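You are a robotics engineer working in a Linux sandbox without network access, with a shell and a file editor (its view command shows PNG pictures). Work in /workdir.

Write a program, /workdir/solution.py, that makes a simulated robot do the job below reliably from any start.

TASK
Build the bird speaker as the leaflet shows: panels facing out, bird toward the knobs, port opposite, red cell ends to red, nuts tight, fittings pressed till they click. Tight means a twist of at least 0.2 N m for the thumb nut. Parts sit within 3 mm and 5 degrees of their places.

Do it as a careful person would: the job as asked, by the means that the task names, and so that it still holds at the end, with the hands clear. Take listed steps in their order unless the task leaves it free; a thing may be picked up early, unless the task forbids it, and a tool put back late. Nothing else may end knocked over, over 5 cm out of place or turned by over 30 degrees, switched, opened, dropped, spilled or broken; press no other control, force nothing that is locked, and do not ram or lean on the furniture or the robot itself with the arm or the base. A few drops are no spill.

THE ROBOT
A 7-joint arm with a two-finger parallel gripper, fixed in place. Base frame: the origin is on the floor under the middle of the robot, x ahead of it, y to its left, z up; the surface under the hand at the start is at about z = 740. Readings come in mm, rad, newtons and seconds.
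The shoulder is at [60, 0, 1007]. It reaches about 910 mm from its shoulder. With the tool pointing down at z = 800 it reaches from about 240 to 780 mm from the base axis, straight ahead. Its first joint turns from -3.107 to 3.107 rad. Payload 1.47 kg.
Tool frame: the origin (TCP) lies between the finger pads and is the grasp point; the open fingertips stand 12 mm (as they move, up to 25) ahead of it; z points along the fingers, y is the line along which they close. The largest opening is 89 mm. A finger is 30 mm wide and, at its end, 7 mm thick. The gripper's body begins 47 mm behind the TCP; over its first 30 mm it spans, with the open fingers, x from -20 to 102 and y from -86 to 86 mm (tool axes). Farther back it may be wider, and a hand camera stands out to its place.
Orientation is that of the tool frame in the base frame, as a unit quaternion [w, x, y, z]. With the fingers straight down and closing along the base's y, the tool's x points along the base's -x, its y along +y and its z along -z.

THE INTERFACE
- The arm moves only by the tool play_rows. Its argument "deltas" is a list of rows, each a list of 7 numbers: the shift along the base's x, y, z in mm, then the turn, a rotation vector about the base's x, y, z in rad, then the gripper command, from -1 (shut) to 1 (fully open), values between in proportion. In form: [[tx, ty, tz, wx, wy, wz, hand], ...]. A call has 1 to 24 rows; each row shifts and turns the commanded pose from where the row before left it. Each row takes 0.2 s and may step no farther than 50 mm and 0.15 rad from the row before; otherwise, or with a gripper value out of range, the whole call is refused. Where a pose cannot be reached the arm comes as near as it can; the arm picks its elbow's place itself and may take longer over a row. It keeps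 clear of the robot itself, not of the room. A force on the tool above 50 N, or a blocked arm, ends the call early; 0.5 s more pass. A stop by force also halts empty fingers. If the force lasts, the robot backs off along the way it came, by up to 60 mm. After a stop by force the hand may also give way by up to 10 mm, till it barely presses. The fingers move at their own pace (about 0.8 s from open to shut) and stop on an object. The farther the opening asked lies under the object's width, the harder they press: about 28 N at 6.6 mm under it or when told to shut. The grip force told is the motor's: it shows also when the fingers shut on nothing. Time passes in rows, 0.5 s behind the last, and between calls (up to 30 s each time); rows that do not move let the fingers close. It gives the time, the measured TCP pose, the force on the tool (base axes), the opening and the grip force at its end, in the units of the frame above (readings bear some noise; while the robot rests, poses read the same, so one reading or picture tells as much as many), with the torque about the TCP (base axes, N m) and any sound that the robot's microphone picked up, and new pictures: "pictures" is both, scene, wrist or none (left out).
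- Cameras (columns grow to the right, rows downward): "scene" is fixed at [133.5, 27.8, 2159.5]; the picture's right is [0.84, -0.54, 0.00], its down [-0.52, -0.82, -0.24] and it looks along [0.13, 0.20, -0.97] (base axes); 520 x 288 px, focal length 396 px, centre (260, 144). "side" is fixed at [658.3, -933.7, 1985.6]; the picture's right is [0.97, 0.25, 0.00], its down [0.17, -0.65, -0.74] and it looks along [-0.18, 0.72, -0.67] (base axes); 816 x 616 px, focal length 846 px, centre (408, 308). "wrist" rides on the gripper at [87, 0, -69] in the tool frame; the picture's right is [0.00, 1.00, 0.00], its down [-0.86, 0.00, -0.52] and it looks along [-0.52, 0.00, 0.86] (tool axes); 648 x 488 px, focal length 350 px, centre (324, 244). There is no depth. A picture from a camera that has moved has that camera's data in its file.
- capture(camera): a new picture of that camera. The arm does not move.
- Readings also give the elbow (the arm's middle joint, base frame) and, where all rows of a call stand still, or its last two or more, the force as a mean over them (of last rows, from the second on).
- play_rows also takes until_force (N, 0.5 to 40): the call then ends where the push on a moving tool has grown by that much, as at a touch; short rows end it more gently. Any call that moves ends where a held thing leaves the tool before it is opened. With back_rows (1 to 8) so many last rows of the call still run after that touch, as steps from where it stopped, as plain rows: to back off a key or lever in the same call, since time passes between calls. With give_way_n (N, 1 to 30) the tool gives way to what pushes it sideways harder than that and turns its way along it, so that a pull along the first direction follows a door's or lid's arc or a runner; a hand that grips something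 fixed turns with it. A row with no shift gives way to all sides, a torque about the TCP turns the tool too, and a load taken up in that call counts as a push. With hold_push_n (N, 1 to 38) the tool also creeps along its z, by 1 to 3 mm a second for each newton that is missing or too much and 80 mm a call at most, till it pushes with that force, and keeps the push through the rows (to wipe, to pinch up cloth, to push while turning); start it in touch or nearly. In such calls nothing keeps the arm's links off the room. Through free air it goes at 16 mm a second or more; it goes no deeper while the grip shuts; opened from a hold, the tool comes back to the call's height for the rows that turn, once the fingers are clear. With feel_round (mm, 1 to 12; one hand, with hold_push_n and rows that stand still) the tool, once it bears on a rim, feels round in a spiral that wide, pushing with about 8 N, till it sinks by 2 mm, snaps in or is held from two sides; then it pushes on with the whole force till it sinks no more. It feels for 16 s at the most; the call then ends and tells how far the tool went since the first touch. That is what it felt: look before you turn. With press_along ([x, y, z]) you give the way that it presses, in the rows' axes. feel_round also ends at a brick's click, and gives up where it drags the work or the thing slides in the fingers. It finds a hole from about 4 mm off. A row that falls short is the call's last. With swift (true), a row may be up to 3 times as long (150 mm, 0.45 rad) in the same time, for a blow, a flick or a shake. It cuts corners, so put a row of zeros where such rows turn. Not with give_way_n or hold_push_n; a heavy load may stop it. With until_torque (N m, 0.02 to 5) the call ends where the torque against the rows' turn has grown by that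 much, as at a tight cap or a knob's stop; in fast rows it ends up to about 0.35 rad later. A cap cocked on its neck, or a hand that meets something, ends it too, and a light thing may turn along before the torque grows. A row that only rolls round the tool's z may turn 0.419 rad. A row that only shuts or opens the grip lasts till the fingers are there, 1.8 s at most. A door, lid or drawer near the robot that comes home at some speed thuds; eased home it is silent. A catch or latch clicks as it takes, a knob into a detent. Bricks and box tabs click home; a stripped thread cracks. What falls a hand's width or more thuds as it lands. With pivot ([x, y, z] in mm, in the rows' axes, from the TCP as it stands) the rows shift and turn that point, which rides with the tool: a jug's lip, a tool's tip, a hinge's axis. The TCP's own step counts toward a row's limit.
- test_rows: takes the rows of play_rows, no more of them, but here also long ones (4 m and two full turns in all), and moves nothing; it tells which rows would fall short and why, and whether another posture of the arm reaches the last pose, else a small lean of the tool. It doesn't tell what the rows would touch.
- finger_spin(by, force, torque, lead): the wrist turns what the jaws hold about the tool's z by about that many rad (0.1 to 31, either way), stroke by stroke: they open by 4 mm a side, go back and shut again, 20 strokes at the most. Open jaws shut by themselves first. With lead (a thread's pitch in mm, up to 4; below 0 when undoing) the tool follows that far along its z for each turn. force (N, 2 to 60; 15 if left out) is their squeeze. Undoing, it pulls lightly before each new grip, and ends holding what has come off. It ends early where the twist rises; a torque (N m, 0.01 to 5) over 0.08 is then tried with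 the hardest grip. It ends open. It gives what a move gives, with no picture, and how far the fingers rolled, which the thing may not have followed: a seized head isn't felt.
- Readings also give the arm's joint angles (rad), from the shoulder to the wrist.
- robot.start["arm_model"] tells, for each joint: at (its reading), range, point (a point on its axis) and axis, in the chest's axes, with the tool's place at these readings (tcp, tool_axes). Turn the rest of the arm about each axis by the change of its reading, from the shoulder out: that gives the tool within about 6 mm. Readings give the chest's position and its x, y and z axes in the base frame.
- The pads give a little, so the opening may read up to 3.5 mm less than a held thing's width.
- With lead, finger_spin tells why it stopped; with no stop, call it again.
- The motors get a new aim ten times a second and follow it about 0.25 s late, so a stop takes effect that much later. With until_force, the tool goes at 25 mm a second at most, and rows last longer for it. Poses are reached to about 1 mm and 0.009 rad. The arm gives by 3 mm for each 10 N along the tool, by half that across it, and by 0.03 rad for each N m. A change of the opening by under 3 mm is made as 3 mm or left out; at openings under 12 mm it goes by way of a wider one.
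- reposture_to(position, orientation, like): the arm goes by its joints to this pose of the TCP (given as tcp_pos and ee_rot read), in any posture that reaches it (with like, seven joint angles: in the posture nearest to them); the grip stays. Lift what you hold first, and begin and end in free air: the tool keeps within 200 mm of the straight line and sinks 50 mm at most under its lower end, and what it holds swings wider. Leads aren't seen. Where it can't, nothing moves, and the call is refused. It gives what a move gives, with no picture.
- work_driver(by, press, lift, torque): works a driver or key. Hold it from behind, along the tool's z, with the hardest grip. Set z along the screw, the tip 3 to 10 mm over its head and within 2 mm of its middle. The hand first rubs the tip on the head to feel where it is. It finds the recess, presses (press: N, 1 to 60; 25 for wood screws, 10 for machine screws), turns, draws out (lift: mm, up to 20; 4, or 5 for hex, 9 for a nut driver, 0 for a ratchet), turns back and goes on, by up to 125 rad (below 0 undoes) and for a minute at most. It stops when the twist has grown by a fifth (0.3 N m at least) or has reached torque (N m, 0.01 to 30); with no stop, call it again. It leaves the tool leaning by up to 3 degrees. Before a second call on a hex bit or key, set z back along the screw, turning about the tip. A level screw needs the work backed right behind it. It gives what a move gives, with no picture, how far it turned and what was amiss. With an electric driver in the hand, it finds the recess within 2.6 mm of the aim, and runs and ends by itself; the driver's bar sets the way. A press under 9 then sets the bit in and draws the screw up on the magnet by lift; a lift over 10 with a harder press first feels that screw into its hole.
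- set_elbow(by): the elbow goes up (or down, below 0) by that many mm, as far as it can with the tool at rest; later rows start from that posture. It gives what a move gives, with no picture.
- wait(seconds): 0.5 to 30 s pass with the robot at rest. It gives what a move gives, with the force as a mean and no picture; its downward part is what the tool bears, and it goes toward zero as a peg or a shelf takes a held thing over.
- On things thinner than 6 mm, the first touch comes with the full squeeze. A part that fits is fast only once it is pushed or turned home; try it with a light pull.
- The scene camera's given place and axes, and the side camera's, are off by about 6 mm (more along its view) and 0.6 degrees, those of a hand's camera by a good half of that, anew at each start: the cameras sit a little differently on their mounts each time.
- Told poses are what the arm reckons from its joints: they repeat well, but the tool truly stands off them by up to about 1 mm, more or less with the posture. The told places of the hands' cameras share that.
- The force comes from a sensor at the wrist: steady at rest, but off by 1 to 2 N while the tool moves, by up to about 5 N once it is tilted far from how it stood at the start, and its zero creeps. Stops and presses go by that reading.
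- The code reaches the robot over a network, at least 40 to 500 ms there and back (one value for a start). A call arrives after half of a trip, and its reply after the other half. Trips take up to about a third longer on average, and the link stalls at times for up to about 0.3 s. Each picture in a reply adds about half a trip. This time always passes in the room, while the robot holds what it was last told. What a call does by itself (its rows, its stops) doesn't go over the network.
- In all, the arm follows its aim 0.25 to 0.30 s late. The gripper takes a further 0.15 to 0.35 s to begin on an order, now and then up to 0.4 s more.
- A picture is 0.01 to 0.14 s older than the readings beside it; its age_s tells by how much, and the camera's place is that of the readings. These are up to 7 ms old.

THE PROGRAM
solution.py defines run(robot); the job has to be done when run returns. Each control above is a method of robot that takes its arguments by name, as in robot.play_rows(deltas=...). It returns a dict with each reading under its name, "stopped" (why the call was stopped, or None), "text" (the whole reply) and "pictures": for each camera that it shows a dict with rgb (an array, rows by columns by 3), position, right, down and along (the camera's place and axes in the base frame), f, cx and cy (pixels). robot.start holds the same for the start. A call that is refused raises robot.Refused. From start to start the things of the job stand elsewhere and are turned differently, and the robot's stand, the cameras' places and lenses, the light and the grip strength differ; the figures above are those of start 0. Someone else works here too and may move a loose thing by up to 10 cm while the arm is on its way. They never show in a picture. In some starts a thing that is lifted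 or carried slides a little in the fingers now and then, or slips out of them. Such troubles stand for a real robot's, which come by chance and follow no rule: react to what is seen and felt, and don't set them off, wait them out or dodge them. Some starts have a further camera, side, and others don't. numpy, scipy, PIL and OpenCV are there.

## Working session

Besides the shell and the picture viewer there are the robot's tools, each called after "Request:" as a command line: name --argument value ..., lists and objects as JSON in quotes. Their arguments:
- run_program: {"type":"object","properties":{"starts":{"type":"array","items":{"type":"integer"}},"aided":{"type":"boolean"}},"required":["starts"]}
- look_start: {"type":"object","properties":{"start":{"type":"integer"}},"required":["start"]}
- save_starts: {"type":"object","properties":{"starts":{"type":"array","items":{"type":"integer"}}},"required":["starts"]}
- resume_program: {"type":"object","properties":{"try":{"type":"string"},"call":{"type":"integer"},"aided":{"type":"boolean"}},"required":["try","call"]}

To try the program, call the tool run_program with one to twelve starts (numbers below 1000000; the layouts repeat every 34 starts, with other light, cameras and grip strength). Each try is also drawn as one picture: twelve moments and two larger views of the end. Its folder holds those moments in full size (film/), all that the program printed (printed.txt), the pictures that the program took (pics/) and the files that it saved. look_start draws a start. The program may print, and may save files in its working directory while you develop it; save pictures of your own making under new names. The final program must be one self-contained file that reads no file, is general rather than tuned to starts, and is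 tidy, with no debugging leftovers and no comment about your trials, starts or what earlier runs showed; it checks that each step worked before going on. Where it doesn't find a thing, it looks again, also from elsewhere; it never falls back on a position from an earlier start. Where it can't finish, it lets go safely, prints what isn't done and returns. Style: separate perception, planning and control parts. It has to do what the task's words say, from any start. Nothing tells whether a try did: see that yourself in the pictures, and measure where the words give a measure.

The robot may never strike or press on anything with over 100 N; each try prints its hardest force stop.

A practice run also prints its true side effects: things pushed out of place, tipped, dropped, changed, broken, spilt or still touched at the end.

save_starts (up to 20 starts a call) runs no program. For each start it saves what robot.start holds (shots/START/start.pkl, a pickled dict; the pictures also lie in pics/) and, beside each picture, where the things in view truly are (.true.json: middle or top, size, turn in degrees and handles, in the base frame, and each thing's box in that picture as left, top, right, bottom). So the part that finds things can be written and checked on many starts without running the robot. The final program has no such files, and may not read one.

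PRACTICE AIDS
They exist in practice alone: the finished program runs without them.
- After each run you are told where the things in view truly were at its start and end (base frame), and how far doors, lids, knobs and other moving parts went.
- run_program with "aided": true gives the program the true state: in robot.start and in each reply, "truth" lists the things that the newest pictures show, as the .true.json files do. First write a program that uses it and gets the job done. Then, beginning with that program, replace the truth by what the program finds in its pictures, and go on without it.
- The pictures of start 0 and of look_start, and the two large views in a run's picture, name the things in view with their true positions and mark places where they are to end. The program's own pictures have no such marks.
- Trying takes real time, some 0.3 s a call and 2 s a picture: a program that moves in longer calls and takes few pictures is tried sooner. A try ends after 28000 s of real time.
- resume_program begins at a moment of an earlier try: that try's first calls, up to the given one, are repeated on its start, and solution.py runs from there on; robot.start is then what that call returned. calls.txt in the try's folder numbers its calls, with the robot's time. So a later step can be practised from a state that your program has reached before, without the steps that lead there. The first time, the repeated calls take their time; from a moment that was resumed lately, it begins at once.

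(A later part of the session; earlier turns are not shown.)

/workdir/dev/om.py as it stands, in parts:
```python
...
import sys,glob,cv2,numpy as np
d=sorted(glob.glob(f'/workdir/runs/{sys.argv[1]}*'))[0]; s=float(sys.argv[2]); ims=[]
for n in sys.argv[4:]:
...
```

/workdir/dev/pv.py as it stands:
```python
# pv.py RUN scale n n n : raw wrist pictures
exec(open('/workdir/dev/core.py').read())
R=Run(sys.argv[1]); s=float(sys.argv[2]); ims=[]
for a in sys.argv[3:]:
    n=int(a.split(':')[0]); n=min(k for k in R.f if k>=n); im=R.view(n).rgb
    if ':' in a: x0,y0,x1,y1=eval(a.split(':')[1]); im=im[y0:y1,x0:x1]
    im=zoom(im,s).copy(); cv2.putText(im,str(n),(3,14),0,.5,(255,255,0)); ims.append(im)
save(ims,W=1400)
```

```bash
cd /workdir; sed -n 150,506p src/b_parts.py
```

```text
def band(inner, outer, z, count=24):
    """Points strewn evenly over a flat ring."""
    angle, radius = np.arange(count) * 2.4, np.sqrt(np.linspace(inner ** 2, outer ** 2, count))
    return np.c_[radius * np.cos(angle), radius * np.sin(angle), np.full(count, z)]


def about(axis, *angles):
    return [pose(turn=angle * axis) for angle in angles]


def tilts_about(axis, least, most):
    return about(axis, *np.arange(least, most + 0.1, np.pi / 8))


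def all_round(point, width, yaws, bites, asides=both_ways(4, 8, 11)):
    """Grips on a point from all round the line along which the fingers close."""
    return [Grip(flat(*point, yaw) @ DOWNWARD @ pose(turn=pitch * Y) @ pose((aside, 0, bite - finger_length(width))),
                 width, 14, 0.5 * (bites[0] - bite) + 0.1 * abs(aside))
            for yaw, pitch, bite, aside in itertools.product(yaws, spaced(48), bites, asides)]


def spun(frame, angle):
    """A panel's pose, turned in its own plane."""
    return frame @ pose((0, 0, 47.1), angle * Y) @ pose((0, 0, -47.1))


def relief_grips(width, yaws, middle=47.1, cost=0.0):
    """Grips on the relief of a panel that lies on its back, with the fingertips on its face."""
    lying = pose(turn=-np.pi / 2 * X)
    return [replace(grip, tool=inverse(lying) @ grip.tool, light=True)
            for grip in pinch(carry(lying, (0, -4, middle)), 0, width, 10, yaws, cost=cost)]


@dataclass(eq=False)
class Prise:
    """A grip on an edge of a flat part that lies. The fingers come at a slant, one under the edge and one
    on the face; as they raise the edge, the part swings into line with them. Where there is no room for
    that, they come steeply, and the hand leans over as it draws the upper fingertip toward the edge."""
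    edge: np.ndarray    # in the part's frame: on the edge's lower corner, y off the upper face, z outward
    yaw: float          # 0 or a half turn of the hand
    bite: float         # how far the lower finger reaches past the corner
    reach: float        # how far from the edge the upper fingertip lands
    thickness: float
    length: float       # from this edge to the opposite one
    room: float         # between each finger and the part, as they come
    quarter: int = 0    # the quarter turns from the part's top to this edge
    rock: float = 0.0   # the upper finger rocks a panel on its relief by so much, which raises the edge

    @property
    def cost(self):
        aside = self.edge[:3, 0] @ (self.edge[:3, 3] - self.length / 2 * Z)
        return 0.2 * (9 - self.bite) ** 1.7 + 0.03 * abs(aside) + 0.02 * self.reach + 15 * self.rock

    @property
    def steep(self):
        return self.reach > PINCH_REACH

    @property
    def grip(self):
        return Grip(self.hand(self.edge, 0.0)[0], self.thickness, 14, 0.0, makeshift=True)

    def slant(self, reach):
        return np.arccos(self.bite / np.hypot(reach, self.thickness)) - np.arctan2(self.thickness, reach)

    def hand(self, edge, slant, over=0.0, under=0.0):
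        """The tool's pose and opening on an edge, with so much room over and under it."""
        opening = self.bite * np.tan(slant) + self.thickness / np.cos(slant) + over + under
        centre = pose((0, under - opening / 2, self.bite - finger_length(opening)), self.yaw * Z)
        return edge @ pose(turn=-slant * X) @ DOWNWARD @ centre, opening

    def raised(self, frame, angle):
        """The edge's pose with the part swung up by the angle."""
        rocked = frame @ self.edge @ pose((0, -4, -65), -self.rock * X) @ pose((0, 4, 65))
        return rocked @ pose(-self.length * Z, -angle * X) @ pose((self.length - 3 * angle) * Z)

    def arrival(self, frame):
        return self.hand(self.raised(frame, 0), self.slant(self.reach), over=0.0 if self.steep else self.room, under=self.room)

    def lean(self, frame):
        reaches = np.linspace(self.reach, PINCH_REACH, int(max(self.reach - PINCH_REACH, 0) / 4) + 1) if self.steep else []
        return [self.hand(self.raised(frame, 0.002 * (self.reach - reach)), self.slant(reach)) for reach in reaches]

    def swing(self, frame):
        reach = min(self.reach, PINCH_REACH)
        slant, start = self.slant(reach), 0.002 * (self.reach - reach)
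        return [self.hand(self.raised(frame, start + angle), slant - angle) for angle in slant * np.linspace(0.2, 1, 5)]


def panel_prises(face_up):
    bites = [(bite, reach, 0.0) for bite in (9, 7, 5, 3.5, 2) for reach in (bite, 10, 14, 30, 45, 62)]
    bites = [entry for entry in bites if entry[1] <= PINCH_REACH] if face_up else bites + [(7, 84, 0.14), (5, 84, 0.14)]
    return [Prise(spun(flat(0, 0, 0, np.pi * face_up), quarter * np.pi / 2) @ pose((aside, -4, 94.2 + 1.15 * (quarter % 2))),
                  yaw, bite, reach, thickness=8, length=94.2, room=4, quarter=quarter, rock=rock)
            for quarter, yaw, aside, (bite, reach, rock) in itertools.product(range(4), spaced(2), both_ways(15, 30), bites)]


def card_prises(face_up):
    return [Prise(flat(0, 0, 0, np.pi * face_up) @ pose((aside, -0.8, 51)), yaw, bite, reach, thickness=1.6, length=51, room=2)
            for yaw, aside, (bite, reach) in itertools.product(spaced(2), both_ways(8), ((7, 11), (5, 10), (3.5, 8)))]


@dataclass(eq=False)
class Fall:
    """What it takes to find a part that has fallen, and to set it upright again."""
    middle: tuple
    paint: list         # colours that it shows from any side
    turns: list         # the ways in which it may lie
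    rests: list         # those in which it lies on a level floor, other than upright
    releases: list      # those in which it may be let go, the best first
    grips: list = field(default_factory=list)
    mark: tuple = None  # two sets of points on one of its ends, and how far their colours differ at least
    prises: tuple = ((), ())    # as it lies on its face, and on its back


@dataclass(eq=False)
class Kind:
    name: str
    shape: Shape
    paint: list                     # pairs of a colour and points that show it
    symmetry: int                   # it looks the same this often in a turn about its z; 0 if round
    grips: list = field(default_factory=list)
    presses: list = field(default_factory=list)
    stands: float = TRAY_FLOOR      # its height above the bench in the tray
    leans: tuple = (0.0, 0.0)       # how far it may lean there, about its x and y
    guises: int = 1                 # so many turns about its z are told apart by edges, not by colour
    telltale: Shape = None          # the edges that tell them apart
    snug: float = 0.0               # the push that it takes to enter its seat
    fall: Fall = None

    @property
    def radius(self):
        return norm(self.shape.skin[:, :2]).max()

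    def lying(self, turn, floor):
        """Its pose when it is turned so and lies on a floor, with its middle over the origin."""
        frame = turn @ pose(np.negative(self.fall.middle))
        return shifted(frame, (floor - carry(frame, self.shape.skin)[:, 2].min()) * Z)


def plinth_kind():
    shape = Shape(3).block((-77, 77), (-123, 77), (6, POCKET))
    shape.rectangle((-77, 77), (-124, 77), DECK).rectangle((-70.3, 70.3), (-122.4, -78), DECK + 0.35)
    near, far = ROD - 13.55, ROD + 13.55
    for x, y in (((-77, 77), (-124, -far)), ((-77, 77), (far, 77)), ((-77, 77), (-near, near)),
                 ((-near, near), (-far, far)), ((-77, -far), (-far, far)), ((far, 77), (-far, far))):
        shape.block(x, y, (6, DECK))
    for a, b in SIGNS:
        rod = (a * ROD, b * ROD)
        shape.cylinder(rod, 2.7, (POCKET, 127.6), rims=(0,)).cylinder(rod, 3.0, (127.6, ROD_TOP - 1), rims=(0,))
        shape.ring((*rod, ROD_TOP), 2.2)
        shape.rectangle((a * near, a * far), (b * near, b * far), DECK)
    shape.box((-25.2, 25.2), (-37.2, -26.8), (DECK, 32)).rectangle((-20.4, 20.4), (-33.05, -30.95), 32)
    for y in (-1, 30):
        bed = ((-37.4, 37.4), (y - 13, y + 13))
        shape.block(*bed, (DECK, 25.6)).rectangle(*bed, 25.6)
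        for a in (-1, 1):
            shape.box(sorted((a * 33.3, a * 37)), (y - 8.8, y + 8.8), (25.6, 41.8))
        for a, b in SIGNS:
            shape.box(sorted((a * 22.2, a * 27.9)), sorted((y + b * 9.7, y + b * 12.4)), (25.6, 35.8))
    for x in (-40, 40):
        shape.cylinder((x, -100), 6, (DECK, 25.8), sides=False).cylinder((x, -100), 2.7, (25.8, 37.6))
    deck = np.vstack([patch((-72, 72), (48, 74), (DECK, DECK)), patch((-72, 72), (-74, -42), (DECK, DECK))])
    paint = [("yellow", patch((-67, 67), (-119, -81), (DECK, DECK), 60)), ("walnut", deck)]
    return Kind("plinth", shape, paint, 1, pinch((0, -32, 30), 3.5, 10.4, 8, spaced(2), both_ways(0.2), floor=26), stands=0.0)


def leaflet_kind():
    lean = pose(turn=(-0.51, 0, 0))
    shape = Shape(8).block((-210, 210), (0, 4), (0, 297), lean)
    shape.hull([(x, y, z) for x in (-210, 210) for y, z in ((5, 0), (150, 0), (150, 255))])     # its stand
    corners = carry(lean, [(-210, 0, 297), (-210, 0, 0), (210, 0, 0), (210, 0, 297)])
    for a, b in zip(corners, np.roll(corners, -1, axis=0)):
        shape.line(a, b)
    margin = np.vstack([patch((-205, 205), (0, 0), (6, 16), 40), *(patch((a * 195, a * 203), (0, 0), (6, 150)) for a in (-1, 1))])
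    wood = np.vstack([patch((-205, 205), (-20, -8), (0, 0), 40), *(patch((a * 222, a * 235), (0, 15), (0, 0), 10) for a in (-1, 1))])
    return Kind("leaflet", shape, [("white", carry(lean, margin)), ("wood", wood)], symmetry=1, stands=0.0, leans=(0.05, 0.0))


def slot_shape(length, gap, depth):
    shape = Shape(2)
    for a in (-1, 1):
        shape.box((-length / 2, length / 2), sorted((a * gap / 2, a * (gap / 2 + 6))), (0, depth), foot=True)
    return shape


def tray_kinds():
    case, fittings = Shape(4), Shape(4)
    for shape in (case, fittings):
        shape.rectangle((-130, 130), (-145, 145), 13).rectangle((-125, 125), (-140, 140), 13)
        for a in (-1, 1):
            shape.block(sorted((a * 125, a * 130)), (-145, 145), (0, 13)).block((-130, 130), sorted((a * 140, a * 145)), (0, 13))
    for slot in SLOTS:
        case.add(slot_shape(80, 8.6, SLOT_DEPTH), slot)
    for x in (-90, -30, 30, 90):
        case.cylinder((x, -92), 2.5, (TRAY_FLOOR, 18), rims=(0, 1))
    for x in (-80, 10):
        fittings.box((x - 4, x + 4), (0, 110), (TRAY_FLOOR, 16), foot=True)
    for x, y in itertools.product((-19.7, 30.3), (-86, -66.5, -52, -32.5)):
        fittings.block((x - 3, x + 3), (y - 1.5, y + 1.5), (TRAY_FLOOR, 11))
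    fittings.add(slot_shape(52, 2.2, 12), flat(-78, -52, TRAY_FLOOR))
    return Kind("case tray", case, [], 1, stands=0.0), Kind("fittings tray", fittings, [], 1, stands=0.0)


def cell_kind():
    shape = Shape(2).cylinder((0, 0), 9, (-32.5, 31), ALONG_X, rims=(0, 1)).ring((0, 0, 19.2), 9.02, ALONG_X)
    paint = [("blue", patch((-29, 16), (-5, 5), (6, 7.5))), ("red", patch((22, 29), (-5, 5), (6, 7.5), 10))]
    grips = [grip for x in both_ways(3) for bite in (6, 3.5)
             for grip in pinch((x, 0, 0), bite, 18, 5, spaced(2), cost=0.5 * (6 - bite))]
    inside = [("blue", patch((-29, 16), (-4, 4), (-4, 4))), ("red", patch((23, 28), (-4, 4), (-4, 4), 10))]
    fall = Fall((0, 0, 0), inside, tilts_about(Y, -np.pi / 2, np.pi / 2), [], about(Y, 0), all_round((0, 0, 0), 18, spaced(2), (9, 6, 3)))
    return Kind("cell", shape, paint, 1, grips, thumb(9, spaced(4), shifts=both_ways(6)), stands=15.0, leans=(0.0, 0.04), fall=fall)


def card_kind():
    shape = Shape(2).box((-30, 30), (-0.78, 0.78), (7.7, 51), foot=True).box((-14.3, 14.3), (-10.8, -0.78), (14.7, 35))
    shape.block((-20, 20), (-0.78, 0.78), (0, 7.7))
    for y in (-0.78, 0.78):
        shape.line((-20, y, 7.7), (-20, y, 0)).line((-20, y, 0), (20, y, 0)).line((20, y, 0), (20, y, 7.7))
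    for x in (-22, 22):
        shape.cylinder((x, 24.3), 4, (0.78, 10), pose(turn=(np.pi / 2, 0, 0)))
    green = np.vstack([patch((-28, 28), (0, 0), (40, 49)), patch((-28, 28), (0, 0), (12, 49))])
    fall = Fall((0, 0, 27), [("green", green)], tilts_about(X, -np.pi / 2, np.pi / 2), about(X, -np.pi / 2, np.pi / 2),
                about(X, np.pi / 2, np.pi / 4), all_round((0, 0, 30), 60, np.pi / 2 + spaced(2), (6, 3, 0.5)),
                prises=(card_prises(False), card_prises(True)))
    return Kind("amplifier card", shape, [("green", green)], 1, pinch((0, 0, 46), 8, 1.6, 20, spaced(2)),
                thumb(51, np.pi / 4 + spaced(4)), leans=(0.05, 0.02), guises=2, telltale=shape, snug=12.0, fall=fall)


def post_kind():
    side, groove, depth = 13.0, 4.5, 6.8
    corners = [(-side, -side), (side, -side), (side, -groove), (depth, -groove), (depth, groove), (side, groove),
               (side, side), (groove, side), (groove, depth), (-groove, depth), (-groove, side), (-side, side)]
    shape = Shape(2.5).outline(corners, 100).ring((0, 0, 100), 3.45).outline(corners, 0)
    for corner in corners:
        shape.line((*corner, 0), (*corner, 100))
    for x, y in (((-side, depth), (-side, depth)), ((depth, side), (-side, -groove)),
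                 ((-side, -groove), (depth, side)), ((groove, side), (groove, side))):
        shape.block(x, y, (0, 100))
    grips = tipping(pinch((0, 0, 86), 9, 26, 12, spaced(4), both_ways(0.25, 0.5, 0.75, 1.0)), 0.06, 0.12)
    paint = np.vstack([patch((-11, 11), (-11, 11), (100, 100)), patch((-11, 11), (-11, 11), (5, 95))])
    top = Shape(1.0).outline(corners, 100).block((-side, depth), (-side, depth), (0, 100))
    fall = Fall((0, 0, 50), [("dark", patch((-8, 8), (-8, 8), (4, 96), 48))], tilts_about(Y, 0, np.pi / 2), about(Y, np.pi / 2),
                about(Y, 0, np.pi, np.pi / 2), all_round((0, 0, 50), 26, spaced(4), (9, 6, 3), both_ways(5)))
    return Kind("post", shape, [("dark", paint)], 1, grips, leans=(0.01, 0.01), guises=4, telltale=top, fall=fall)


def panel_kind():
    shape, ends = Shape(4).box((-48.25, 48.25), (-4, 4), (0, 94.2), foot=True), Shape(0.7)
    for x, z in itertools.product((-48.25, 48.25), (0, 94.2)):
        ends.line((x, -4, z), (x, 4, z))
    shape.add(ends, np.eye(4)).block((-36, 36), (-9, -4), (12, 82))
    grips = pinch((0, 0, 89), 5, 8, 14, spaced(2))
    for x, yaw in itertools.product((-1, 1), spaced(2)):
        outward = -x * np.cos(yaw)
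        grips += pinch((0, 0, 92), 3, 8, 14, [yaw], [outward * 0.45])
        for reach, tilt in ((0, 0.25), (30, 0.25), (38, 0.5), (40, 0.75), (41, 1.0)):
            grips += pinch((x * reach, 0, 88), 6, 8, 14, [yaw], [outward * tilt], cost=0.02 * reach)
    fall = Fall((0, 0, 47.1), [("sunlit", patch((-45, 45), (0, 0), (3, 91), 60))], tilts_about(X, -np.pi / 2, 0),
                about(X, -np.pi / 2, np.pi / 2), about(X, -np.pi / 4, -np.pi / 2), prises=(panel_prises(False), panel_prises(True)))
    return Kind("panel", shape, [("pale", patch((-46, 46), (-2.5, 2.5), (94.2, 94.2), 40))], 1,
                tipping(grips, 0.06, 0.12, 0.18, 0.24, 0.3), leans=(0.06, 0.0), fall=fall)


def board_kind():
    shape = Shape(3).rectangle((-69, 69), (-69, 69), 10).rectangle((-69, 69), (-69, 69), 0)
    for radius in (23.1, 31.1, 32.9):
        shape.ring((0, 0, 10), radius)
    grips = []
    for (a, b), yaw in zip(SIGNS, spaced(4)):
        shape.ring((a * ROD, b * ROD, 10), 3.5).line((a * 69, b * 69, 0), (a * 69, b * 69, 10))
        shape.block((-69, 69), (17.6, 69), (0, 10), flat(0, 0, 0, yaw))
        grips += pinch(carry(flat(0, 0, 0, yaw), (0, 43.3, 5)), 9, 51.4, 10, yaw + spaced(2))
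    paint = np.vstack([band(36, 64, 10, 40), *(patch((a * 62, a * 66), (b * 62, b * 66), (10, 10), 5) for a, b in SIGNS)])
    fall = Fall((0, 0, 5), [("orange", paint)], tilts_about(X, 0, np.pi / 4), [], about(X, 0), grips)
    return Kind("top board", shape, [("orange", paint)], 4, grips, stands=16.0, fall=fall)


def round_fall(height, width, paint, mark=None):
    return Fall((0, 0, height), paint, tilts_about(Y, 0, np.pi), about(Y, np.pi / 2, np.pi), about(Y, 0, 0.3, np.pi / 2, np.pi),
                all_round((0, 0, height), width, spaced(2), (6, 4, 2, 0.5)), mark)


def bore_mark():
    return band(0, 1.8, -0.3, 8), band(4.4, 6, -0.3, 16), 0.3


def nut_kind():
    shape = Shape(2).cylinder((0, 0), 12.7, (3.5, 13.5), rims=(0, 1)).cylinder((0, 0), 7, (0, 3.5), rims=(0,), sides=False)
    return Kind("thumb nut", shape, [("brass", band(0, 10.5, 13.5))], 0, pinch((0, 0, 9.5), 7, 25.4, 8, spaced(24)), snug=5.0,
                fall=round_fall(8.5, 25.4, [("brass", band(5, 10.5, 8.5))], bore_mark()))


def speaker_kind():
    shape = Shape(2).cylinder((0, 0), 26.5, (28, 36), rims=(0, 1)).ring((0, 0, 36), 19.5)
    shape.cylinder((0, 0), 16.4, (0, 12), rims=(0, 1)).cylinder((0, 0), 15, (12, 28), rims=(), sides=False)
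    grips = pinch((0, 0, 32), 2.5, 53, 10, spaced(24), both_ways(0.15, 0.3, 0.45, 0.6), floor=29, aside=8)
    inside = np.vstack([band(0, 13, 5), band(23, 25, 32)])
    fall = round_fall(32, 53, [("black", inside)])
    fall.grips += [grip for grip in all_round((0, 0, 6), 33.6, spaced(2), (6, 4, 2))     # on its magnet
                   if carry(grip.tool, finger_shape(34).skin)[:, 2].max() < 17]
    return Kind("loudspeaker", shape, [("black", band(21.5, 25, 36, 40))], 0, grips, fall=fall)


def grille_kind():
    shape = Shape(2).cylinder((0, 0), 30, (0, 12.8), rims=(0, 1)).ring((0, 0, 13.3), 25.2)
    bars, gaps = (np.vstack([band(radius + shift, radius + shift, 13.1) for radius in (10, 15, 20)]) for shift in (0, 2.5))
    return Kind("grille", shape, [("brass", band(26.5, 29, 13.3, 40))], 0,
                pinch((0, 0, 8), 5, 60, 10, spaced(24), both_ways(0.15, 0.3, 0.45), floor=2), thumb(13.3, spaced(24), both_ways(0.05)),
                fall=round_fall(6.4, 60, [("brass", band(27, 29, 6.4, 40))], (bars, gaps, 0.07)))


def knob_kind():
    shape = Shape(2).cylinder((0, 0), 12, (0, 15.3), rims=(0, 1)).ring((0, 0, 17), 10.3)
    grips = [grip for bite in (9, 5) for grip in
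             pinch((0, 0, 14), bite, 24, 10, spaced(24), both_ways(0.08, 0.16, 0.3), floor=2.5, cost=0.3 * (9 - bite))]
    return Kind("knob", shape, [("red", band(0, 10, 16))], 0, grips, thumb(17, spaced(24), both_ways(0.06, 0.15), both_ways(7)),
                fall=round_fall(8.3, 24, [("red", band(4, 9, 8.3))], bore_mark()))


PLINTH, LEAFLET = plinth_kind(), leaflet_kind()
CASE_TRAY, FITTINGS_TRAY = tray_kinds()
CELL, CARD, POST, PANEL, BOARD = cell_kind(), card_kind(), post_kind(), panel_kind(), board_kind()
NUT, SPEAKER, GRILLE, KNOB = nut_kind(), speaker_kind(), grille_kind(), knob_kind()
FITTINGS, CASE = (BOARD, CELL, SPEAKER, GRILLE, NUT, KNOB, CARD), (PANEL, POST)
PARTS = FITTINGS + CASE
RELIEF_GRIPS = {"port": relief_grips(36.7, spaced(24)), "bird": relief_grips(65.5, spaced(2), middle=45),
                "rosette": relief_grips(62.8, spaced(8) + np.pi / 8) + relief_grips(68, spaced(8), cost=1.0)}
HOLDER_END = patch((34, 36.5), (-7, 7), (5.8, 5.8))     # the wall at a seated cell's red end


@dataclass(eq=False)
class Step:
    name: str
    kind: Kind
    seat: np.ndarray    # the part's pose in the plinth's frame
    mouth: float        # how far above the seat it meets what guides it
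    face: str = ""
    catch: float = 0.0  # from this height over the seat it has to be pressed or screwed home


def leaflet_steps():
    corners = [(a * ROD, b * ROD) for a, b in SIGNS]

    def panel(face, yaw):
        return Step(face + " panel", PANEL, flat(0, 0, 0, yaw) @ flat(0, -ROD, DECK), POCKET + 100 - DECK, face)

    return [*(Step("cell", CELL, flat(0, y, 36.0), 15.0, catch=8.0) for y in (30, -1)),
            Step("amplifier card", CARD, flat(0, -32, 24.3), 7.7, catch=5.5),
            *(Step("post", POST, flat(*corner, POCKET, yaw), ROD_TOP - POCKET) for corner, yaw in zip(corners, spaced(4))),
            panel("port", np.pi), panel("bird", 0), panel("rosette", np.pi / 2), panel("rosette", -np.pi / 2),
            Step("top board", BOARD, flat(0, 0, BOX_TOP - 10), ROD_TOP - BOX_TOP + 10),
            *(Step("thumb nut", NUT, flat(*corner, BOX_TOP), ROD_TOP - BOX_TOP, catch=THREAD + 1.5) for corner in corners),
            Step("loudspeaker", SPEAKER, flat(0, 0, BOX_TOP - 28.5), 28.5),
            Step("grille", GRILLE, flat(0, 0, BOX_TOP), 8.0, catch=6.0),
            *(Step("knob", KNOB, flat(x, -100, 25.8), 11.8, catch=10.0) for x in (-40, 40))]
```

```bash
cd /workdir; cat src/e_scene.py; cat dev/core.py | head -60
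```

```text
# =============================================================================
# Perception: what is known of the bench
# =============================================================================

BORNE_OUT = 0.42    # the least merit of a fit that is believed
CLEAR_EDGES = 0.55  # with so much support a part is believed even where shadow or sheen hides its colour


@dataclass(eq=False)
class Thing:
    kind: Kind
    frame: np.ndarray
    face: str = ""
    shape: Shape = None     # with all that is built on it
    carving: np.ndarray = None

    def __post_init__(self):
        self.shape = self.shape or self.kind.shape

    @property
    def top(self):
        return carry(self.frame, self.shape.skin)[:, 2].max()

    @property
    def middle(self):
        return carry(self.frame, self.kind.fall.middle)

    @property
    def fallen(self):
        return tilt_of(self.frame) > UPRIGHT


class Scene:
    """The plinth with all that is built on it, the leaflet, the trays and the loose parts."""

    def __init__(self):
        self.bench = 740.0
        self.plinth = None
        self.leaflet = None
        self.trays = {}
        self.loose = []
        self.lost = []      # parts as they were last known
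        self.to_do = leaflet_steps()

    def build(self, step):
        self.to_do.remove(step)
        self.plinth.shape = Shape().add(self.plinth.shape, np.eye(4)).add(step.kind.shape, step.seat)

    def obstacles(self, without=None):
        things = (self.plinth, self.leaflet, *self.trays.values(), *self.loose)
        return [(thing.shape, thing.frame) for thing in things if thing and thing is not without]

    def rest(self, kind):
        return flat(0, 0, self.bench + kind.stands)

    def all_of(self, *kinds):
        return [thing for thing in self.loose if thing.kind in kinds]

    def missing(self, kind):
        return sum(step.kind is kind for step in self.to_do) - len(self.all_of(kind))

    def floor_at(self, point):
        """The height of the level surface under a point."""
        def within(thing, half_sizes, centre=(0, 0)):
            return (np.abs(carry(inverse(thing.frame), point)[:2] - centre) < half_sizes).all()

        if within(self.plinth, (69, 69)) and all(step.kind is not BOARD for step in self.to_do):
            return self.bench + BOX_TOP
        if within(self.plinth, (77, 100), (0, -23)):
            return self.bench + DECK
        return self.bench + TRAY_FLOOR * any(within(tray, (130, 145)) for tray in self.trays.values())

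    def calibrate(self, views):
        """Finds how the camera sits on its mount, and the bench's height, from views round the plinth."""
        for reach in (7, 3, 2):
            self.plinth.frame = fit_mount(views, PLINTH.shape, self.plinth.frame, reach)
        self.bench = self.plinth.frame[2, 3]
        return min(fit_shape([view], PLINTH.shape, self.plinth.frame, [1e-4] * 6, reach=1).support for view in views)

    def read_holders(self, views):
        """Turns each cell's seat so that its red end comes to the holder's red end."""
        reds = [view.likeness("red") for view in views]
        for step in (step for step in self.to_do if step.kind is CELL):
            seats = either_way(step.seat)
            shares = [colour_share(views, reds, carry(self.plinth.frame @ seat, HOLDER_END)) for seat in seats]
            note("holder", *shares)
            step.seat = seats[np.argmax(shares)]

    def locate(self, views, kinds, near, radius):
        """Looks anew for all the parts of these kinds, as they stand in their tray."""
        self.loose = [thing for thing in self.loose if thing.kind not in kinds]
        for kind in kinds:
            for certainty, frame in find(views, kind, self.rest(kind), near, radius, self.missing(kind), self.obstacles()):
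                note("found", kind.name, certainty, frame[:3, 3])
                if certainty > (0.2 if kind.guises > 1 else 0.28):
                    self.loose.append(Thing(kind, frame))

    def worth(self, views, kind, fit):
        """The merit of a fit, less where it floats or sinks in, or where a thing of its colour lies right behind it."""
        points, middle = carry(fit.frame, kind.shape.skin), carry(fit.frame, kind.fall.middle)
        others = around(fit.frame, self.obstacles(), 350)
        gap = min(points[:, 2].min() - self.floor_at(middle), gap_between(kind.shape, fit.frame, others))
        alike = [(thing.shape, thing.frame) for thing in self.loose if thing.kind.paint[0][0] == kind.paint[0][0]]
        backed = np.mean([not view.sees(np.array([2 * middle - view.eye]), alike)[0] for view in views])
        mark = np.clip(mark_evidence(views, kind, fit.frame), -0.3, 0.1)
        return merit(views, kind, fit) + mark - 0.3 * backed ** 2 - 0.02 * np.clip(abs(gap) - 3, 0, 10)

    def search(self, views, kind, near, radius):
        """Poses of a part that may lie anyhow round a place, each with its worth; the best first."""
        others = around(pose(near), self.obstacles(), radius + 300)
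        floors = {self.floor_at(near + offset) for offset in band(0, radius + 10, 0, 60)}
        standing = {self.rest(kind)[2, 3], *(() if kind in (PANEL, CARD) else (kind.lying(np.eye(4), floor)[2, 3] for floor in floors))}
        level = [fit_close(views, kind, frame, others)
                 for height in standing for _, frame in find(views, kind, flat(0, 0, height), near, radius, 1, others)]
        level += [fit_lying(views, kind, guess, others)
                  for guess in fallen_guesses(views, kind, kind.fall.rests, floors, near, radius, others)[:8]]
        guesses = fallen_guesses(views, kind, kind.fall.turns, {self.bench + 18, *floors}, near, radius, others)[:12]
        guesses += [thing.frame for thing in self.lost if thing.kind is kind and norm(thing.middle - near) < 30]
        free = sorted(level + [fit_fallen(views, kind, guess, others) for guess in guesses], key=lambda fit: -self.worth(views, kind, fit))
        ranked = [(self.worth(views, kind, fit) + 0.08, fit) for fit in level]
        ranked += [(self.worth(views, kind, fit), fit) for fit in free + [polish(views, kind, fit, others) for fit in free[:2]]]
        return [(worth, levelled(kind, fit.frame)) for worth, fit in sorted(ranked, key=lambda entry: -entry[0])
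                if not overlaps(kind.shape, fit.frame, others)]

    def hints(self, views, kind):
        """Places anywhere on the bench at which a lost part may lie; the likeliest first."""
        near, others = self.plinth.frame[:3, 3], self.obstacles()
        guesses = [frame for _, frame in find(views, kind, self.rest(kind), near, 600, self.missing(kind) + 1, others)]
        guesses += fallen_guesses(views, kind, kind.fall.turns[::2], [self.bench + 5], near, 600, others)[:8]
        fits = [fit_fallen(views, kind, guess, others) for guess in guesses]
        places = []
        for fit in sorted(fits, key=lambda fit: -merit(views, kind, fit) - 0.1 * fit.support):
            place = carry(fit.frame, kind.fall.middle)
            if all(norm(place - other) > 100 for other in places):
                note("hint", kind.name, merit(views, kind, fit), fit.support, place)
                places.append(place)
        return places[:self.missing(kind) + 1]

    def lose(self, thing):
        self.loose = [other for other in self.loose if other is not thing]
        self.lost.append(thing)

    def retrieve(self, views, kind, near, radius):
        """Looks round a place for a lost part. Gives it if it shows."""
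        ranked = self.search(views, kind, near, radius)
        for worth, frame in ranked[:2]: note("search", kind.name, worth, carry(frame, kind.fall.middle).round(1), np.degrees(tilt_of(frame)))
        if not ranked or ranked[0][0] < BORNE_OUT + 0.08:
            return None
        part = Thing(kind, ranked[0][1])
        show("found", views, [(kind.shape, part.frame)])
        former = min((thing for thing in self.lost if thing.kind is kind),
                     key=lambda thing: distance(thing.frame, part.frame), default=part)
        self.lost = [thing for thing in self.lost if thing is not former]
        if kind is PANEL and part.fallen:
            read_fallen_panel(views, part, former, self.obstacles())
        if kind is POST and part.fallen:
            part.frame = min(part.frame, end_for_end(kind, part.frame), key=lambda frame: distance(frame, former.frame))
        self.loose.append(part)
        return part

    def review(self, views, near, radius):
        """Checks the parts thought to lie round a place, and looks there for lost ones. Gives those that it finds."""
        for tray in self.trays.values():
            if norm(tray.frame[:2, 3] - near[:2]) < 200:
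                self.follow(tray, views)
        known = [thing for thing in self.loose if norm(thing.middle[:2] - near[:2]) < radius - 15]
        found = [self.retrieve(views, kind, near, radius) for kind in PARTS for _ in range(self.missing(kind))]
        for thing in known:
            if not self.refit(thing, views, fit_leaning if thing.kind is PANEL else fit_standing):
                self.lose(thing)
        if any(thing in self.lost for thing in known):
            found += [self.retrieve(views, kind, near, radius) for kind in PARTS for _ in range(self.missing(kind))]
        return [part for part in found if part]

    def locate_tray(self, views, kind, parts):
        """Looks for the tray round some parts, the first of which lies square in it. Tells whether it shows."""
        places = np.array([part.frame[:2, 3] for part in parts])
        guess = flat(*(places.min(axis=0) + places.max(axis=0)) / 2, self.bench, yaw_of(parts[0].frame))
        yaws = np.add.outer(spaced(4), np.linspace(-0.08, 0.08, 9)).ravel()
        others = [(part.shape, part.frame) for part in parts]
        fit = max((fit_resting(views, kind, start, others, 2, 0.02)
                   for start in edge_guesses(views, kind.shape, turns(guess, yaws), others, 50)[:4]), key=lambda fit: fit.support)
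        note("tray", fit.support, twist_of(inverse(parts[0].frame) @ fit.frame))
        if fit.support > 0.4:
            self.trays[kind] = Thing(kind, fit.frame)
        return fit.support > 0.4

    def free_slots(self):
        """The panels' slots that nothing stands in or lies on."""
        things = [(thing.shape, thing.frame) for thing in self.loose]
        slots = [self.trays[CASE_TRAY].frame @ slot for slot in SLOTS]
        return [slot for slot in slots if gap_between(PANEL.shape, slot, things) > 2]

    def follow(self, host, views, load=(), lost=False):
        """Updates the pose of the plinth or of a tray, which may have slid. Tells whether the views confirm it."""
        guess, spread = host.frame, [3, 3, 0.3, 1e-4, 1e-4, 0.02]
        others = around(guess, [*self.obstacles(without=host), *load], 300)
        fit = fit_shape(views, host.shape, guess, spread, others)
        if lost or fit.support < 0.55:
            guess = edge_guesses(views, host.shape, turns(guess, np.linspace(-0.15, 0.15, 15)), others, 16)[0]
            fit = max(fit, fit_shape(views, host.shape, guess, spread, others), key=lambda fit: fit.support)
        note(host.kind.name, fit.support, twist_of(inverse(host.frame) @ fit.frame))
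        if fit.support > 0.45:
            host.frame = shifted(fit.frame, (self.bench + host.kind.stands - fit.frame[2, 3]) * Z)
        return fit.support > 0.45

    def refit(self, thing, views, fitter):
        """Updates a loose part's pose from close views. Tells whether they confirm it."""
        kind, fitter = thing.kind, fit_loose if thing.fallen else fitter
        fit = fitter(views, kind, thing.frame, around(thing.frame, self.obstacles(without=thing), 300))
        note("spot", fit.support, paint_share(views, kind, fit.frame), twist_of(inverse(thing.frame) @ fit.frame))
        show("spot", views, [(kind.shape, fit.frame)])
        unmoved = distance(fit.frame, thing.frame) < 1
        if fit.support < (BORNE_OUT if unmoved else CLEAR_EDGES) and merit(views, kind, fit) < BORNE_OUT:
            return False
        thing.frame = levelled(kind, fit.frame) if thing.fallen else fit.frame
        return True

    def fit_on_seat(self, views, step):
        """Where a part is that should lie on its seat, or at least over it; None if it isn't there."""
        place, shape, others = self.plinth.frame @ step.seat, step.kind.shape, self.obstacles()
        heights = np.arange(0, step.mouth + 6, 2.0)
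        best = heights[np.argmax(edge_share(views, shape, place, others, np.outer(heights, Z)))]
        fit = max((fit_shape(views, shape, shifted(place, height * Z), [0.4, 0.4, 2, 0.015, 0.015, 0.02], others)
                   for height in {0.0, best}), key=lambda fit: fit.support)
        note("seated", fit.support, paint_share(views, step.kind, fit.frame), twist_of(inverse(place) @ fit.frame))
        show("seated", views, [(shape, fit.frame), (self.plinth.shape, self.plinth.frame)])
        clear = step.kind in CASE and fit.support >= CLEAR_EDGES
        return fit.frame if clear or merit(views, step.kind, fit) >= BORNE_OUT else None


def paint_share(views, kind, frame):
    paint = kind.paint if tilt_of(frame) < UPRIGHT else kind.fall.paint
    return min(colour_share(views, [view.likeness(colour) for view in views], carry(frame, points)) for colour, points in paint)


def merit(views, kind, fit):
    """How well edges and colours together bear a fit out."""
    paint = paint_share(views, kind, fit.frame)
    return fit.support * (0.5 + paint) if paint > 0.12 and fit.support > 0.3 else 0.0


def fit_close(views, kind, guess, others):
    """Fits a part that has hardly moved since it was last seen."""
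    return fit_resting(views, kind, guess, others, 2, 0.03)


def fit_standing(views, kind, guess, others):
    """Fits a part near the guess. It may have been nudged, or be turned to one of its look-alikes."""
    fit = fit_resting(views, kind, guess, others, 6, 0.06)
    if kind.guises > 1:
        shares = guise_shares(views, kind, fit.frame, others)
        if shares.max() > shares[0] + 0.05:
            note("guises", shares)
            fit = fit_resting(views, kind, turned(fit.frame, spaced(len(shares))[np.argmax(shares)]), others, 1.0, 0.03)
    for _, frame in find(views, kind, flat(0, 0, guess[2, 3]), guess[:3, 3], 25, others=others):
        afresh = fit_resting(views, kind, frame, others, 1.0, 0.03)
        if merit(views, kind, afresh) > max(merit(views, kind, fit), 0.5 * fit.support) + 0.1:
            note("afresh", merit(views, kind, fit), merit(views, kind, afresh))
            fit = afresh
    return fit


def fit_leaning(views, kind, guess, others):
    """Fits a panel near the guess. It may lean either way in its slot."""
    frames = [upright(guess) @ pose(turn=lean * X) for lean in np.linspace(-SLOT_LEAN, SLOT_LEAN, 15)]
    starts = [guess, *edge_guesses(views, kind.shape, frames, others, 21, 1.0)[:3]]
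    return max((fit_close(views, kind, start, others) for start in starts), key=lambda fit: fit.support)


def read_fallen_panel(views, panel, former, others):
    """Makes out which side of a fallen panel is up, and which edge is its top."""
    view = max(views, key=lambda view: abs(unit(view.eye - panel.middle) @ panel.frame[:3, 1]))
    frame = min(either_way(panel.frame), key=lambda frame: (view.eye - panel.middle) @ frame[:3, 1])
    fits = [fit_loose(views, PANEL, spun(frame, angle), around(frame, others, 350)) for angle in spaced(4)]
    relief, face = read_panel(view, fits[0].frame)
    sided = [fit.frame if relief > PLAIN_BACK else either_way(fit.frame)[1] for fit in fits]
    scores = [fit.support - 0.04 * angle_between(frame, former.frame) for fit, frame in zip(fits, sided)]
    if relief > PLAIN_BACK and former.face == "bird" and former.carving is not None:
        likes = [np.mean([same_carving(carving(view, fit.frame), former.carving) for view in views]) for fit in fits]
        note("carving", np.array(likes))
        scores = np.add(scores, likes)
    note("fallen panel", np.array([fit.support for fit in fits]), relief, face)
    panel.frame, panel.carving = sided[np.argmax(scores)], former.carving
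    panel.face = face if relief > PLAIN_BACK and not former.face else former.face


def fit_held(view, kind, held, grip, others):
    """Where a part lies in the hand. It tends to sag; a knock may also shift and turn it between the pads."""
    down = -view.tool[2, :3]
    pads = view.tool @ pose((0, 0, finger_length(grip.width) - 5), np.arctan2(down[0], down[2]) * Y)
    guess, expected = view.tool @ held, len(visible_edges(view, kind.shape, view.tool @ held, others)[0])

    def likeliest(axis, angles, x, y, z):
        slides = np.stack(np.meshgrid(x, y, z), -1).reshape(-1, 3)
        frames, shifts = [pads @ pose(turn=angle * axis) @ inverse(pads) @ guess for angle in angles], slides @ pads[:3, :3].T
        shares = np.array([edge_share([view], kind.shape, frame, others, shifts, expected) for frame in frames])
        oddness = np.add.outer(40 * np.abs(angles), norm(slides[:, :2]) + np.maximum(0.15 * slides[:, 2], -slides[:, 2]))
        swing, shift = np.unravel_index(np.argmax(shares - 0.03 * np.log1p(oddness)), shares.shape)
        return shifted(frames[swing], shifts[shift])

    if grip.makeshift:
        guess = likeliest(X, np.linspace(-0.25, 0.25, 81), np.arange(-4, 4.1), np.arange(-3.5, 3.6, 0.5), np.arange(-16, 4.1, 4))
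    moved = likeliest(Y, np.linspace(-0.3, 0.3, 21), np.arange(-10, 10.1, 0.5), 0.0, np.arange(-10, 14.1, 0.5))
    spread = [0.5, 0.6, 1.0, 0.03 if grip.makeshift else 0.004, 0.012, 0.004]
    stays, moves = (fit_shape([view], kind.shape, start, spread, others, 2.0, inverse(start) @ pads) for start in (guess, moved))
    fit = moves if moves.support > max(stays.support + 0.03, 0.35) else stays
    return Fit(inverse(view.tool) @ fit.frame, fit.support)
import sys,pickle,glob,time
for f in sorted(glob.glob('/workdir/src/[a-y]_*.py')): exec(compile(open(f).read(),f,'exec'))
def note(*a): print(*a) if VERBOSE else None
def show(*a): pass
trace=show; VERBOSE=False
import os; os.system('rm -f /workdir/v/m.png')
np.set_printoptions(suppress=True,linewidth=200,precision=3)
def load(run): return pickle.load(open(f'/workdir/runs/{run}/log.pkl','rb'))
def truth(L):
    T={}
    for e in L:
        for t in e['truth'] or []: T[(t['name'],tuple(t['centre']))]=t
    return list(T.values())
def mkview(pic,w,mount):
    v=View(pic,w,mount); v.rgb=pic['rgb']; return v
def views(L,name,mount): return [mkview(e['pic'],e['w'],mount) for e in L if e['name']==name]
def overlay(view,items,s=3,others=(),crop=True,pad=25):
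    im=cv2.resize(view.rgb,None,fx=s,fy=s,interpolation=cv2.INTER_CUBIC); A=[]
    for shape,frame in items:
        P,T=visible_edges(view,shape,frame,[o for o in list(items)+list(others) if o[1] is not frame])
        if not len(P): continue
        uv=(view.project(carry(frame,P))+.5)*s-.5; A.append(uv); k=2 if s>1.4 else 1
        for u,v in uv: im[int(round(v)):int(round(v))+k,int(round(u)):int(round(u))+k]=(0,255,0)
    if crop and A:
        A=np.vstack(A); lo=np.maximum(A.min(0)-pad,0).astype(int); hi=(A.max(0)+pad).astype(int); im=im[lo[1]:hi[1],lo[0]:hi[0]]
    return im
def save(ims,fn='/workdir/v/m.png',W=1950):
    x=y=h=0; pos=[]
    for i in ims:
        if x+i.shape[1]>W and x: x=0;y+=h;h=0
        pos.append((x,y)); x+=i.shape[1]+2; h=max(h,i.shape[0]+2)
    C=np.zeros((y+h,max(p[0]+i.shape[1] for p,i in zip(pos,ims)),3),np.uint8)
    for (x,y),i in zip(pos,ims): C[y:y+i.shape[0],x:x+i.shape[1]]=i
    cv2.imwrite(fn,C[...,::-1])
import json
class Run:
    def __init__(s,name):
        s.d=sorted(glob.glob(f'/workdir/runs/{name}*'))[0]; s.w=pickle.load(open(s.d+'/widths.pkl','rb'))
        fs=sorted(glob.glob(s.d+'/pics/*_wrist.png'),key=lambda f:int(f.split('/')[-1].split('_')[0]))
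        s.f=dict(zip(s.w,fs[len(fs)-len(s.w):]))
        try: s.states=pickle.load(open(s.d+'/states.pkl','rb')); s.mount=s.states[0]['mount'].copy()
        except Exception: s.states=[]; s.mount=np.eye(4)
        s.truth=[]
        for l in open(s.d+'/replies.txt'):
            if "[('" in l: s.truth.append((int(l.split()[0]),eval(l[l.index("[('"):])))
    def view(s,n):
        p=json.load(open(s.f[n][:-3]+'json')); p['rgb']=cv2.imread(s.f[n])[...,::-1].copy(); v=mkview(p,s.w[n],s.mount); v.call=n; return v
def gam(im,g=.6): return (255*(im/255.)**g).astype(np.uint8)
def zoom(im,s): return cv2.resize(im,None,fx=s,fy=s,interpolation=cv2.INTER_CUBIC)
K={k.name:k for k in (*PARTS,CASE_TRAY,FITTINGS_TRAY,PLINTH,LEAFLET)}
def scene_at(R,built):
    st=[s for s in R.states if s['built']==built][0]; S=Scene(); th=lambda d: d and Thing(**dict(d,kind=K[d['kind']]))
    S.bench=st['bench']; S.plinth=th(st['plinth']); S.leaflet=th(st['leaflet'])
    S.loose=[th(d) for d in st['loose']]
    for k,d in zip((FITTINGS_TRAY,CASE_TRAY),st['trays']): S.trays[k]=Thing(k,max(either_way(d['frame']),key=lambda f:f[:2,1]@f[:2,3]))
    for s in S.to_do[:built]: S.build(s)
    return S
```

```bash
cd /workdir; python3 dev/pv.py 053_start5023 0.7 499 502 507 520 536 547 548 565 725 >/dev/null
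```

```text
Traceback (most recent call last):
  File "/workdir/dev/pv.py", line 3, in <module>
    R=Run(sys.argv[1]); s=float(sys.argv[2]); ims=[]
  File "<string>", line 38, in __init__
FileNotFoundError: [Errno 2] No such file or directory: '/workdir/runs/053_start5023/widths.pkl'
```

View /workdir/v/m.png

```text
The path /workdir/v/m.png does not exist. Please provide a valid path.
```

```bash
cd /workdir; cat > dev/raw.py <<'E'
# raw.py RUN scale cols n n n : raw wrist pictures of a run without logs
import sys,glob,cv2,numpy as np
d=sorted(glob.glob(f'/workdir/runs/{sys.argv[1]}*'))[0]; s=float(sys.argv[2]); c=int(sys.argv[3]); ims=[]
F={int(f.split('/')[-1].split('_')[0]):f for f in glob.glob(d+'/pics/*_wrist.png')}
for a in sys.argv[4:]:
    n=min(k for k in F if k>=int(a)); im=cv2.resize(cv2.imread(F[n]),None,fx=s,fy=s,interpolation=cv2.INTER_AREA if s<1 else cv2.INTER_CUBIC)
    cv2.putText(im,str(n),(3,16),0,.6,(0,255,255),2); ims.append(im)
while len(ims)%c: ims.append(ims[0]*0)
cv2.imwrite('/workdir/v/m.png',np.vstack([np.hstack(ims[i:i+c]) for i in range(0,len(ims),c)]))
E
python3 dev/raw.py 053_start5023 0.7 3 507 520 522 529 536 544 547 548 565 576 599 725; cat src/h_look.py
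```

```text
# =============================================================================
# Control: looking about
# =============================================================================


@dataclass
class Hold:
    part: Thing
    grip: Grip
    held: np.ndarray    # the part's pose in the tool's frame
    tries: int = 0      # how often it has been aimed at its seat
    slotted: int = 0    # and at a slot in its tray


class Lookout:
    """Carries the hand over the bench, and takes the pictures from which the scene is known."""

    def __init__(self, robot):
        self.arm = Arm(robot)
        self.scene = Scene()
        self.hold = None

    @property
    def load(self):
        return [(self.hold.part.shape, self.hold.held)] if self.hold else []

    def way_up(self, tool):
        return climb(tool, self.scene.bench + HEADROOM - lowest(tool, self.load))

    def travel(self, goal, look=False):
        """Goes up into free air, across, and down to the goal."""
        arm = self.arm
        if norm((goal - arm.aim)[:2, 3]) < 10 and angle_between(goal, arm.aim) < 0.1:
            arm.move([goal], look=look)
        else:
            arm.move([*self.way_up(arm.aim), *self.way_up(goal)[::-1], goal], look=look)

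    def look_at(self, target, eye, heading=None, headroom=HEADROOM):
        if not self.hold and abs(self.arm.swivel) > 1.6:
            self.limber_up()
        tool = viewpoint(self.scene, target, eye, self.arm.tool, self.load, heading, headroom)
        if tool is None:
            raise Setback("no view of the place can be had")
        self.travel(tool, look=True)
        self.arm.view.carried = self.load
        return self.arm.view

    def overlook(self, direction, radius, height):
        spoke = np.array([np.cos(direction), np.sin(direction), 0])
        foot = SHOULDER * (1, 1, 0) + self.scene.bench * Z
        return self.look_at(foot + radius * spoke, foot + (radius - 70) * spoke + height * Z, heading=direction)

    def look_round(self, place, height, twist=0.0, far=300.0, headroom=HEADROOM):
        """Views from three sides of a place at this height over the bench."""
        target = np.r_[place[:2], self.scene.bench + height]
        toward = np.arctan2(*(SHOULDER - target)[1::-1]) + twist
        eyes = [target + far * np.array([0.433 * np.cos(toward + turn), 0.433 * np.sin(toward + turn), 1]) for turn in (-1.9, 0, 1.9)]
        return [self.look_at(target, eye, headroom=headroom) for eye in eyes]

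    def sweep(self):
        """Views of the bench to both sides of the plinth."""
        frame = self.scene.plinth.frame
        radius = norm(frame[:2, 3] - SHOULDER[:2]) + 70
        return [self.overlook(bearing(frame) + side, radius, 400) for side in (-0.4, 0.4)]

    def find_plinth(self):
        """Looks from high up, in one direction after the other. Gives the view that shows the plinth."""
        scene = self.scene
        first = bearing(scene.plinth.frame if scene.plinth else self.arm.tool)
        for turn in (0, 0.4, -0.4, 0.9, -0.9, 1.5, -1.5):
            view = self.overlook(first + turn, 570, 520)
            middle = SHOULDER + 570 * np.array([np.cos(first + turn), np.sin(first + turn), 0])
            shape = scene.plinth.shape if scene.plinth else PLINTH.shape
            for certainty, frame in find([view], replace(PLINTH, shape=shape), scene.rest(PLINTH), middle, 400):
                note("plinth found", certainty, frame[:3, 3])
                if certainty > 0.15:
                    scene.plinth = scene.plinth or Thing(PLINTH, frame)
                    scene.plinth.frame = frame
                    return view
        raise Setback("the plinth is not to be seen")

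    def calibrate(self, wide):
        scene, views = self.scene, [wide]
        centre, middle = scene.plinth.frame[:3, 3], bearing(scene.plinth.frame)
        for turn, height, pitch in ((2.2, 200, 0), (0.8, 270, 0.35), (-0.8, 210, -0.2), (-2.2, 270, 0.2)):
            tool = flat(*centre[:2], scene.bench + height, middle + turn) @ DOWNWARD
            tool = tool @ pose((0, 0, height - 40), pitch * Y) @ pose((0, 0, 40 - height))
            self.travel(drawn_in(tool, EASY_STRETCH + 10), look=True)
            views.append(self.arm.view)
        support = scene.calibrate(views)
        note("calibration", support, twist_of(self.arm.mount), scene.bench)
        if support < 0.4:
            self.arm.mount[:] = np.eye(4)
            raise Setback("the views of the plinth disagree")
        scene.read_holders(views[1:])

    def limber_up(self):
        """Takes the hand high up, where the arm can set its elbow upright, and does so."""
        arm, height = self.arm, self.scene.bench + 360
        try:
            arm.move([*climb(arm.aim, height - arm.aim[2, 3]), flat(340, 290, height, 0.8) @ DOWNWARD])
        except Setback:     # the arm may be in its own way
            if norm(arm.force) > 10 or self.way_up(shifted(arm.tool, 5 * Z)):
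                raise
        arm.straighten_elbow()

    def keep_limber(self):
        if abs(self.arm.swivel) > 1.0:
            self.limber_up()

    def survey(self):
        scene = self.scene
        self.limber_up()
        views = [self.find_plinth()]
        self.calibrate(views[0])
        views += self.sweep()
        centre = scene.plinth.frame[:3, 3]
        for _, frame in find(views, LEAFLET, scene.rest(LEAFLET), centre, 400):
            scene.leaflet = Thing(LEAFLET, frame)
        for tray, kinds, height in ((FITTINGS_TRAY, FITTINGS, 20), (CASE_TRAY, CASE, 60)):
            scene.locate(views, [kind for kind in kinds if kind is not CARD], centre, 520)
            if not scene.all_of(*kinds):
                raise Setback(f"the {tray.name} is not to be seen")
            places = np.array([thing.frame[:2, 3] for thing in scene.all_of(*kinds)])
            middle = np.mean(np.percentile(places, (15, 85), axis=0), axis=0)
            close = self.look_round(middle, height)
            scene.locate(close, kinds, middle, 280)
            if not (scene.all_of(kinds[0]) and scene.locate_tray(close, tray, scene.all_of(*kinds))):
                raise Setback(f"the {tray.name} is not to be made out")
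        for kind in PARTS:
            self.seek(kind)
        show("survey", views, scene.obstacles(), False)

    def inspect(self, place, twist=0.0):
        """Brings what is known of a place up to date. What turns up there is looked at more closely."""
        scene, views = self.scene, self.look_round(place, 35, twist)
        for part in scene.review(views, place, 160):
            if part.fallen or abs(part.frame[2, 3] - scene.rest(part.kind)[2, 3]) > 1.5 or part.kind.fall.mark:
                close = self.look_round(part.middle, part.middle[2] - scene.bench, twist + 0.6, 135 + part.kind.radius, 35)
                scene.lose(part)
                scene.retrieve(close + views[1:2], part.kind, part.middle, 15 + part.kind.radius / 2)

    def seek(self, kind):
        """Looks for the parts of a kind that are not accounted for: over the whole bench, then closely where they may be."""
        scene, frame = self.scene, self.scene.plinth.frame
        for twist in (0.5, -0.5):
            if scene.missing(kind) > 0:
                note("lacking", kind.name)
                views = [self.overlook(bearing(frame) + side + 0.2 * twist, radius, 380)
                         for side, radius in ((-0.7, 560), (-0.3, 720), (0, 450), (0.3, 720), (0.7, 560))]
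                for place in scene.hints(views, kind):
                    if scene.missing(kind) > 0:
                        self.inspect(place, twist)

    def face_panel(self, panel, side=0):
        """Looks at the near or the far side of a panel, where its lean shows."""
        turn = sorted(spaced(2), key=lambda turn: turned(panel.frame, turn)[:2, 1] @ (SHOULDER - panel.frame[:3, 3])[:2])[side]
        front = turned(upright(panel.frame), turn)
        view = self.look_at(carry(front, (0, 0, 55)), carry(front, (0, -170, 260)))
        if not panel.face:
            panel.frame = panel.frame @ flat(0, 0, 0, turn)
        if not self.scene.refit(panel, [view], fit_leaning):
            raise Setback("a panel is not where it was seen", front[:3, 3])
        return view

    def name_panels(self):
        """Reads each panel's relief, from the side that faces the robot first."""
        for panel in (panel for panel in self.scene.all_of(PANEL) if not panel.face and not panel.fallen):
            readings = []
            for side in (0, 1):
                view = self.face_panel(panel, side)
                readings.append((*read_panel(view, panel.frame), panel.frame, carving(view, panel.frame)))
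                if readings[-1][0] > PLAIN_BACK:
                    break
            _, panel.face, panel.frame, panel.carving = max(readings, key=lambda reading: reading[0])
```

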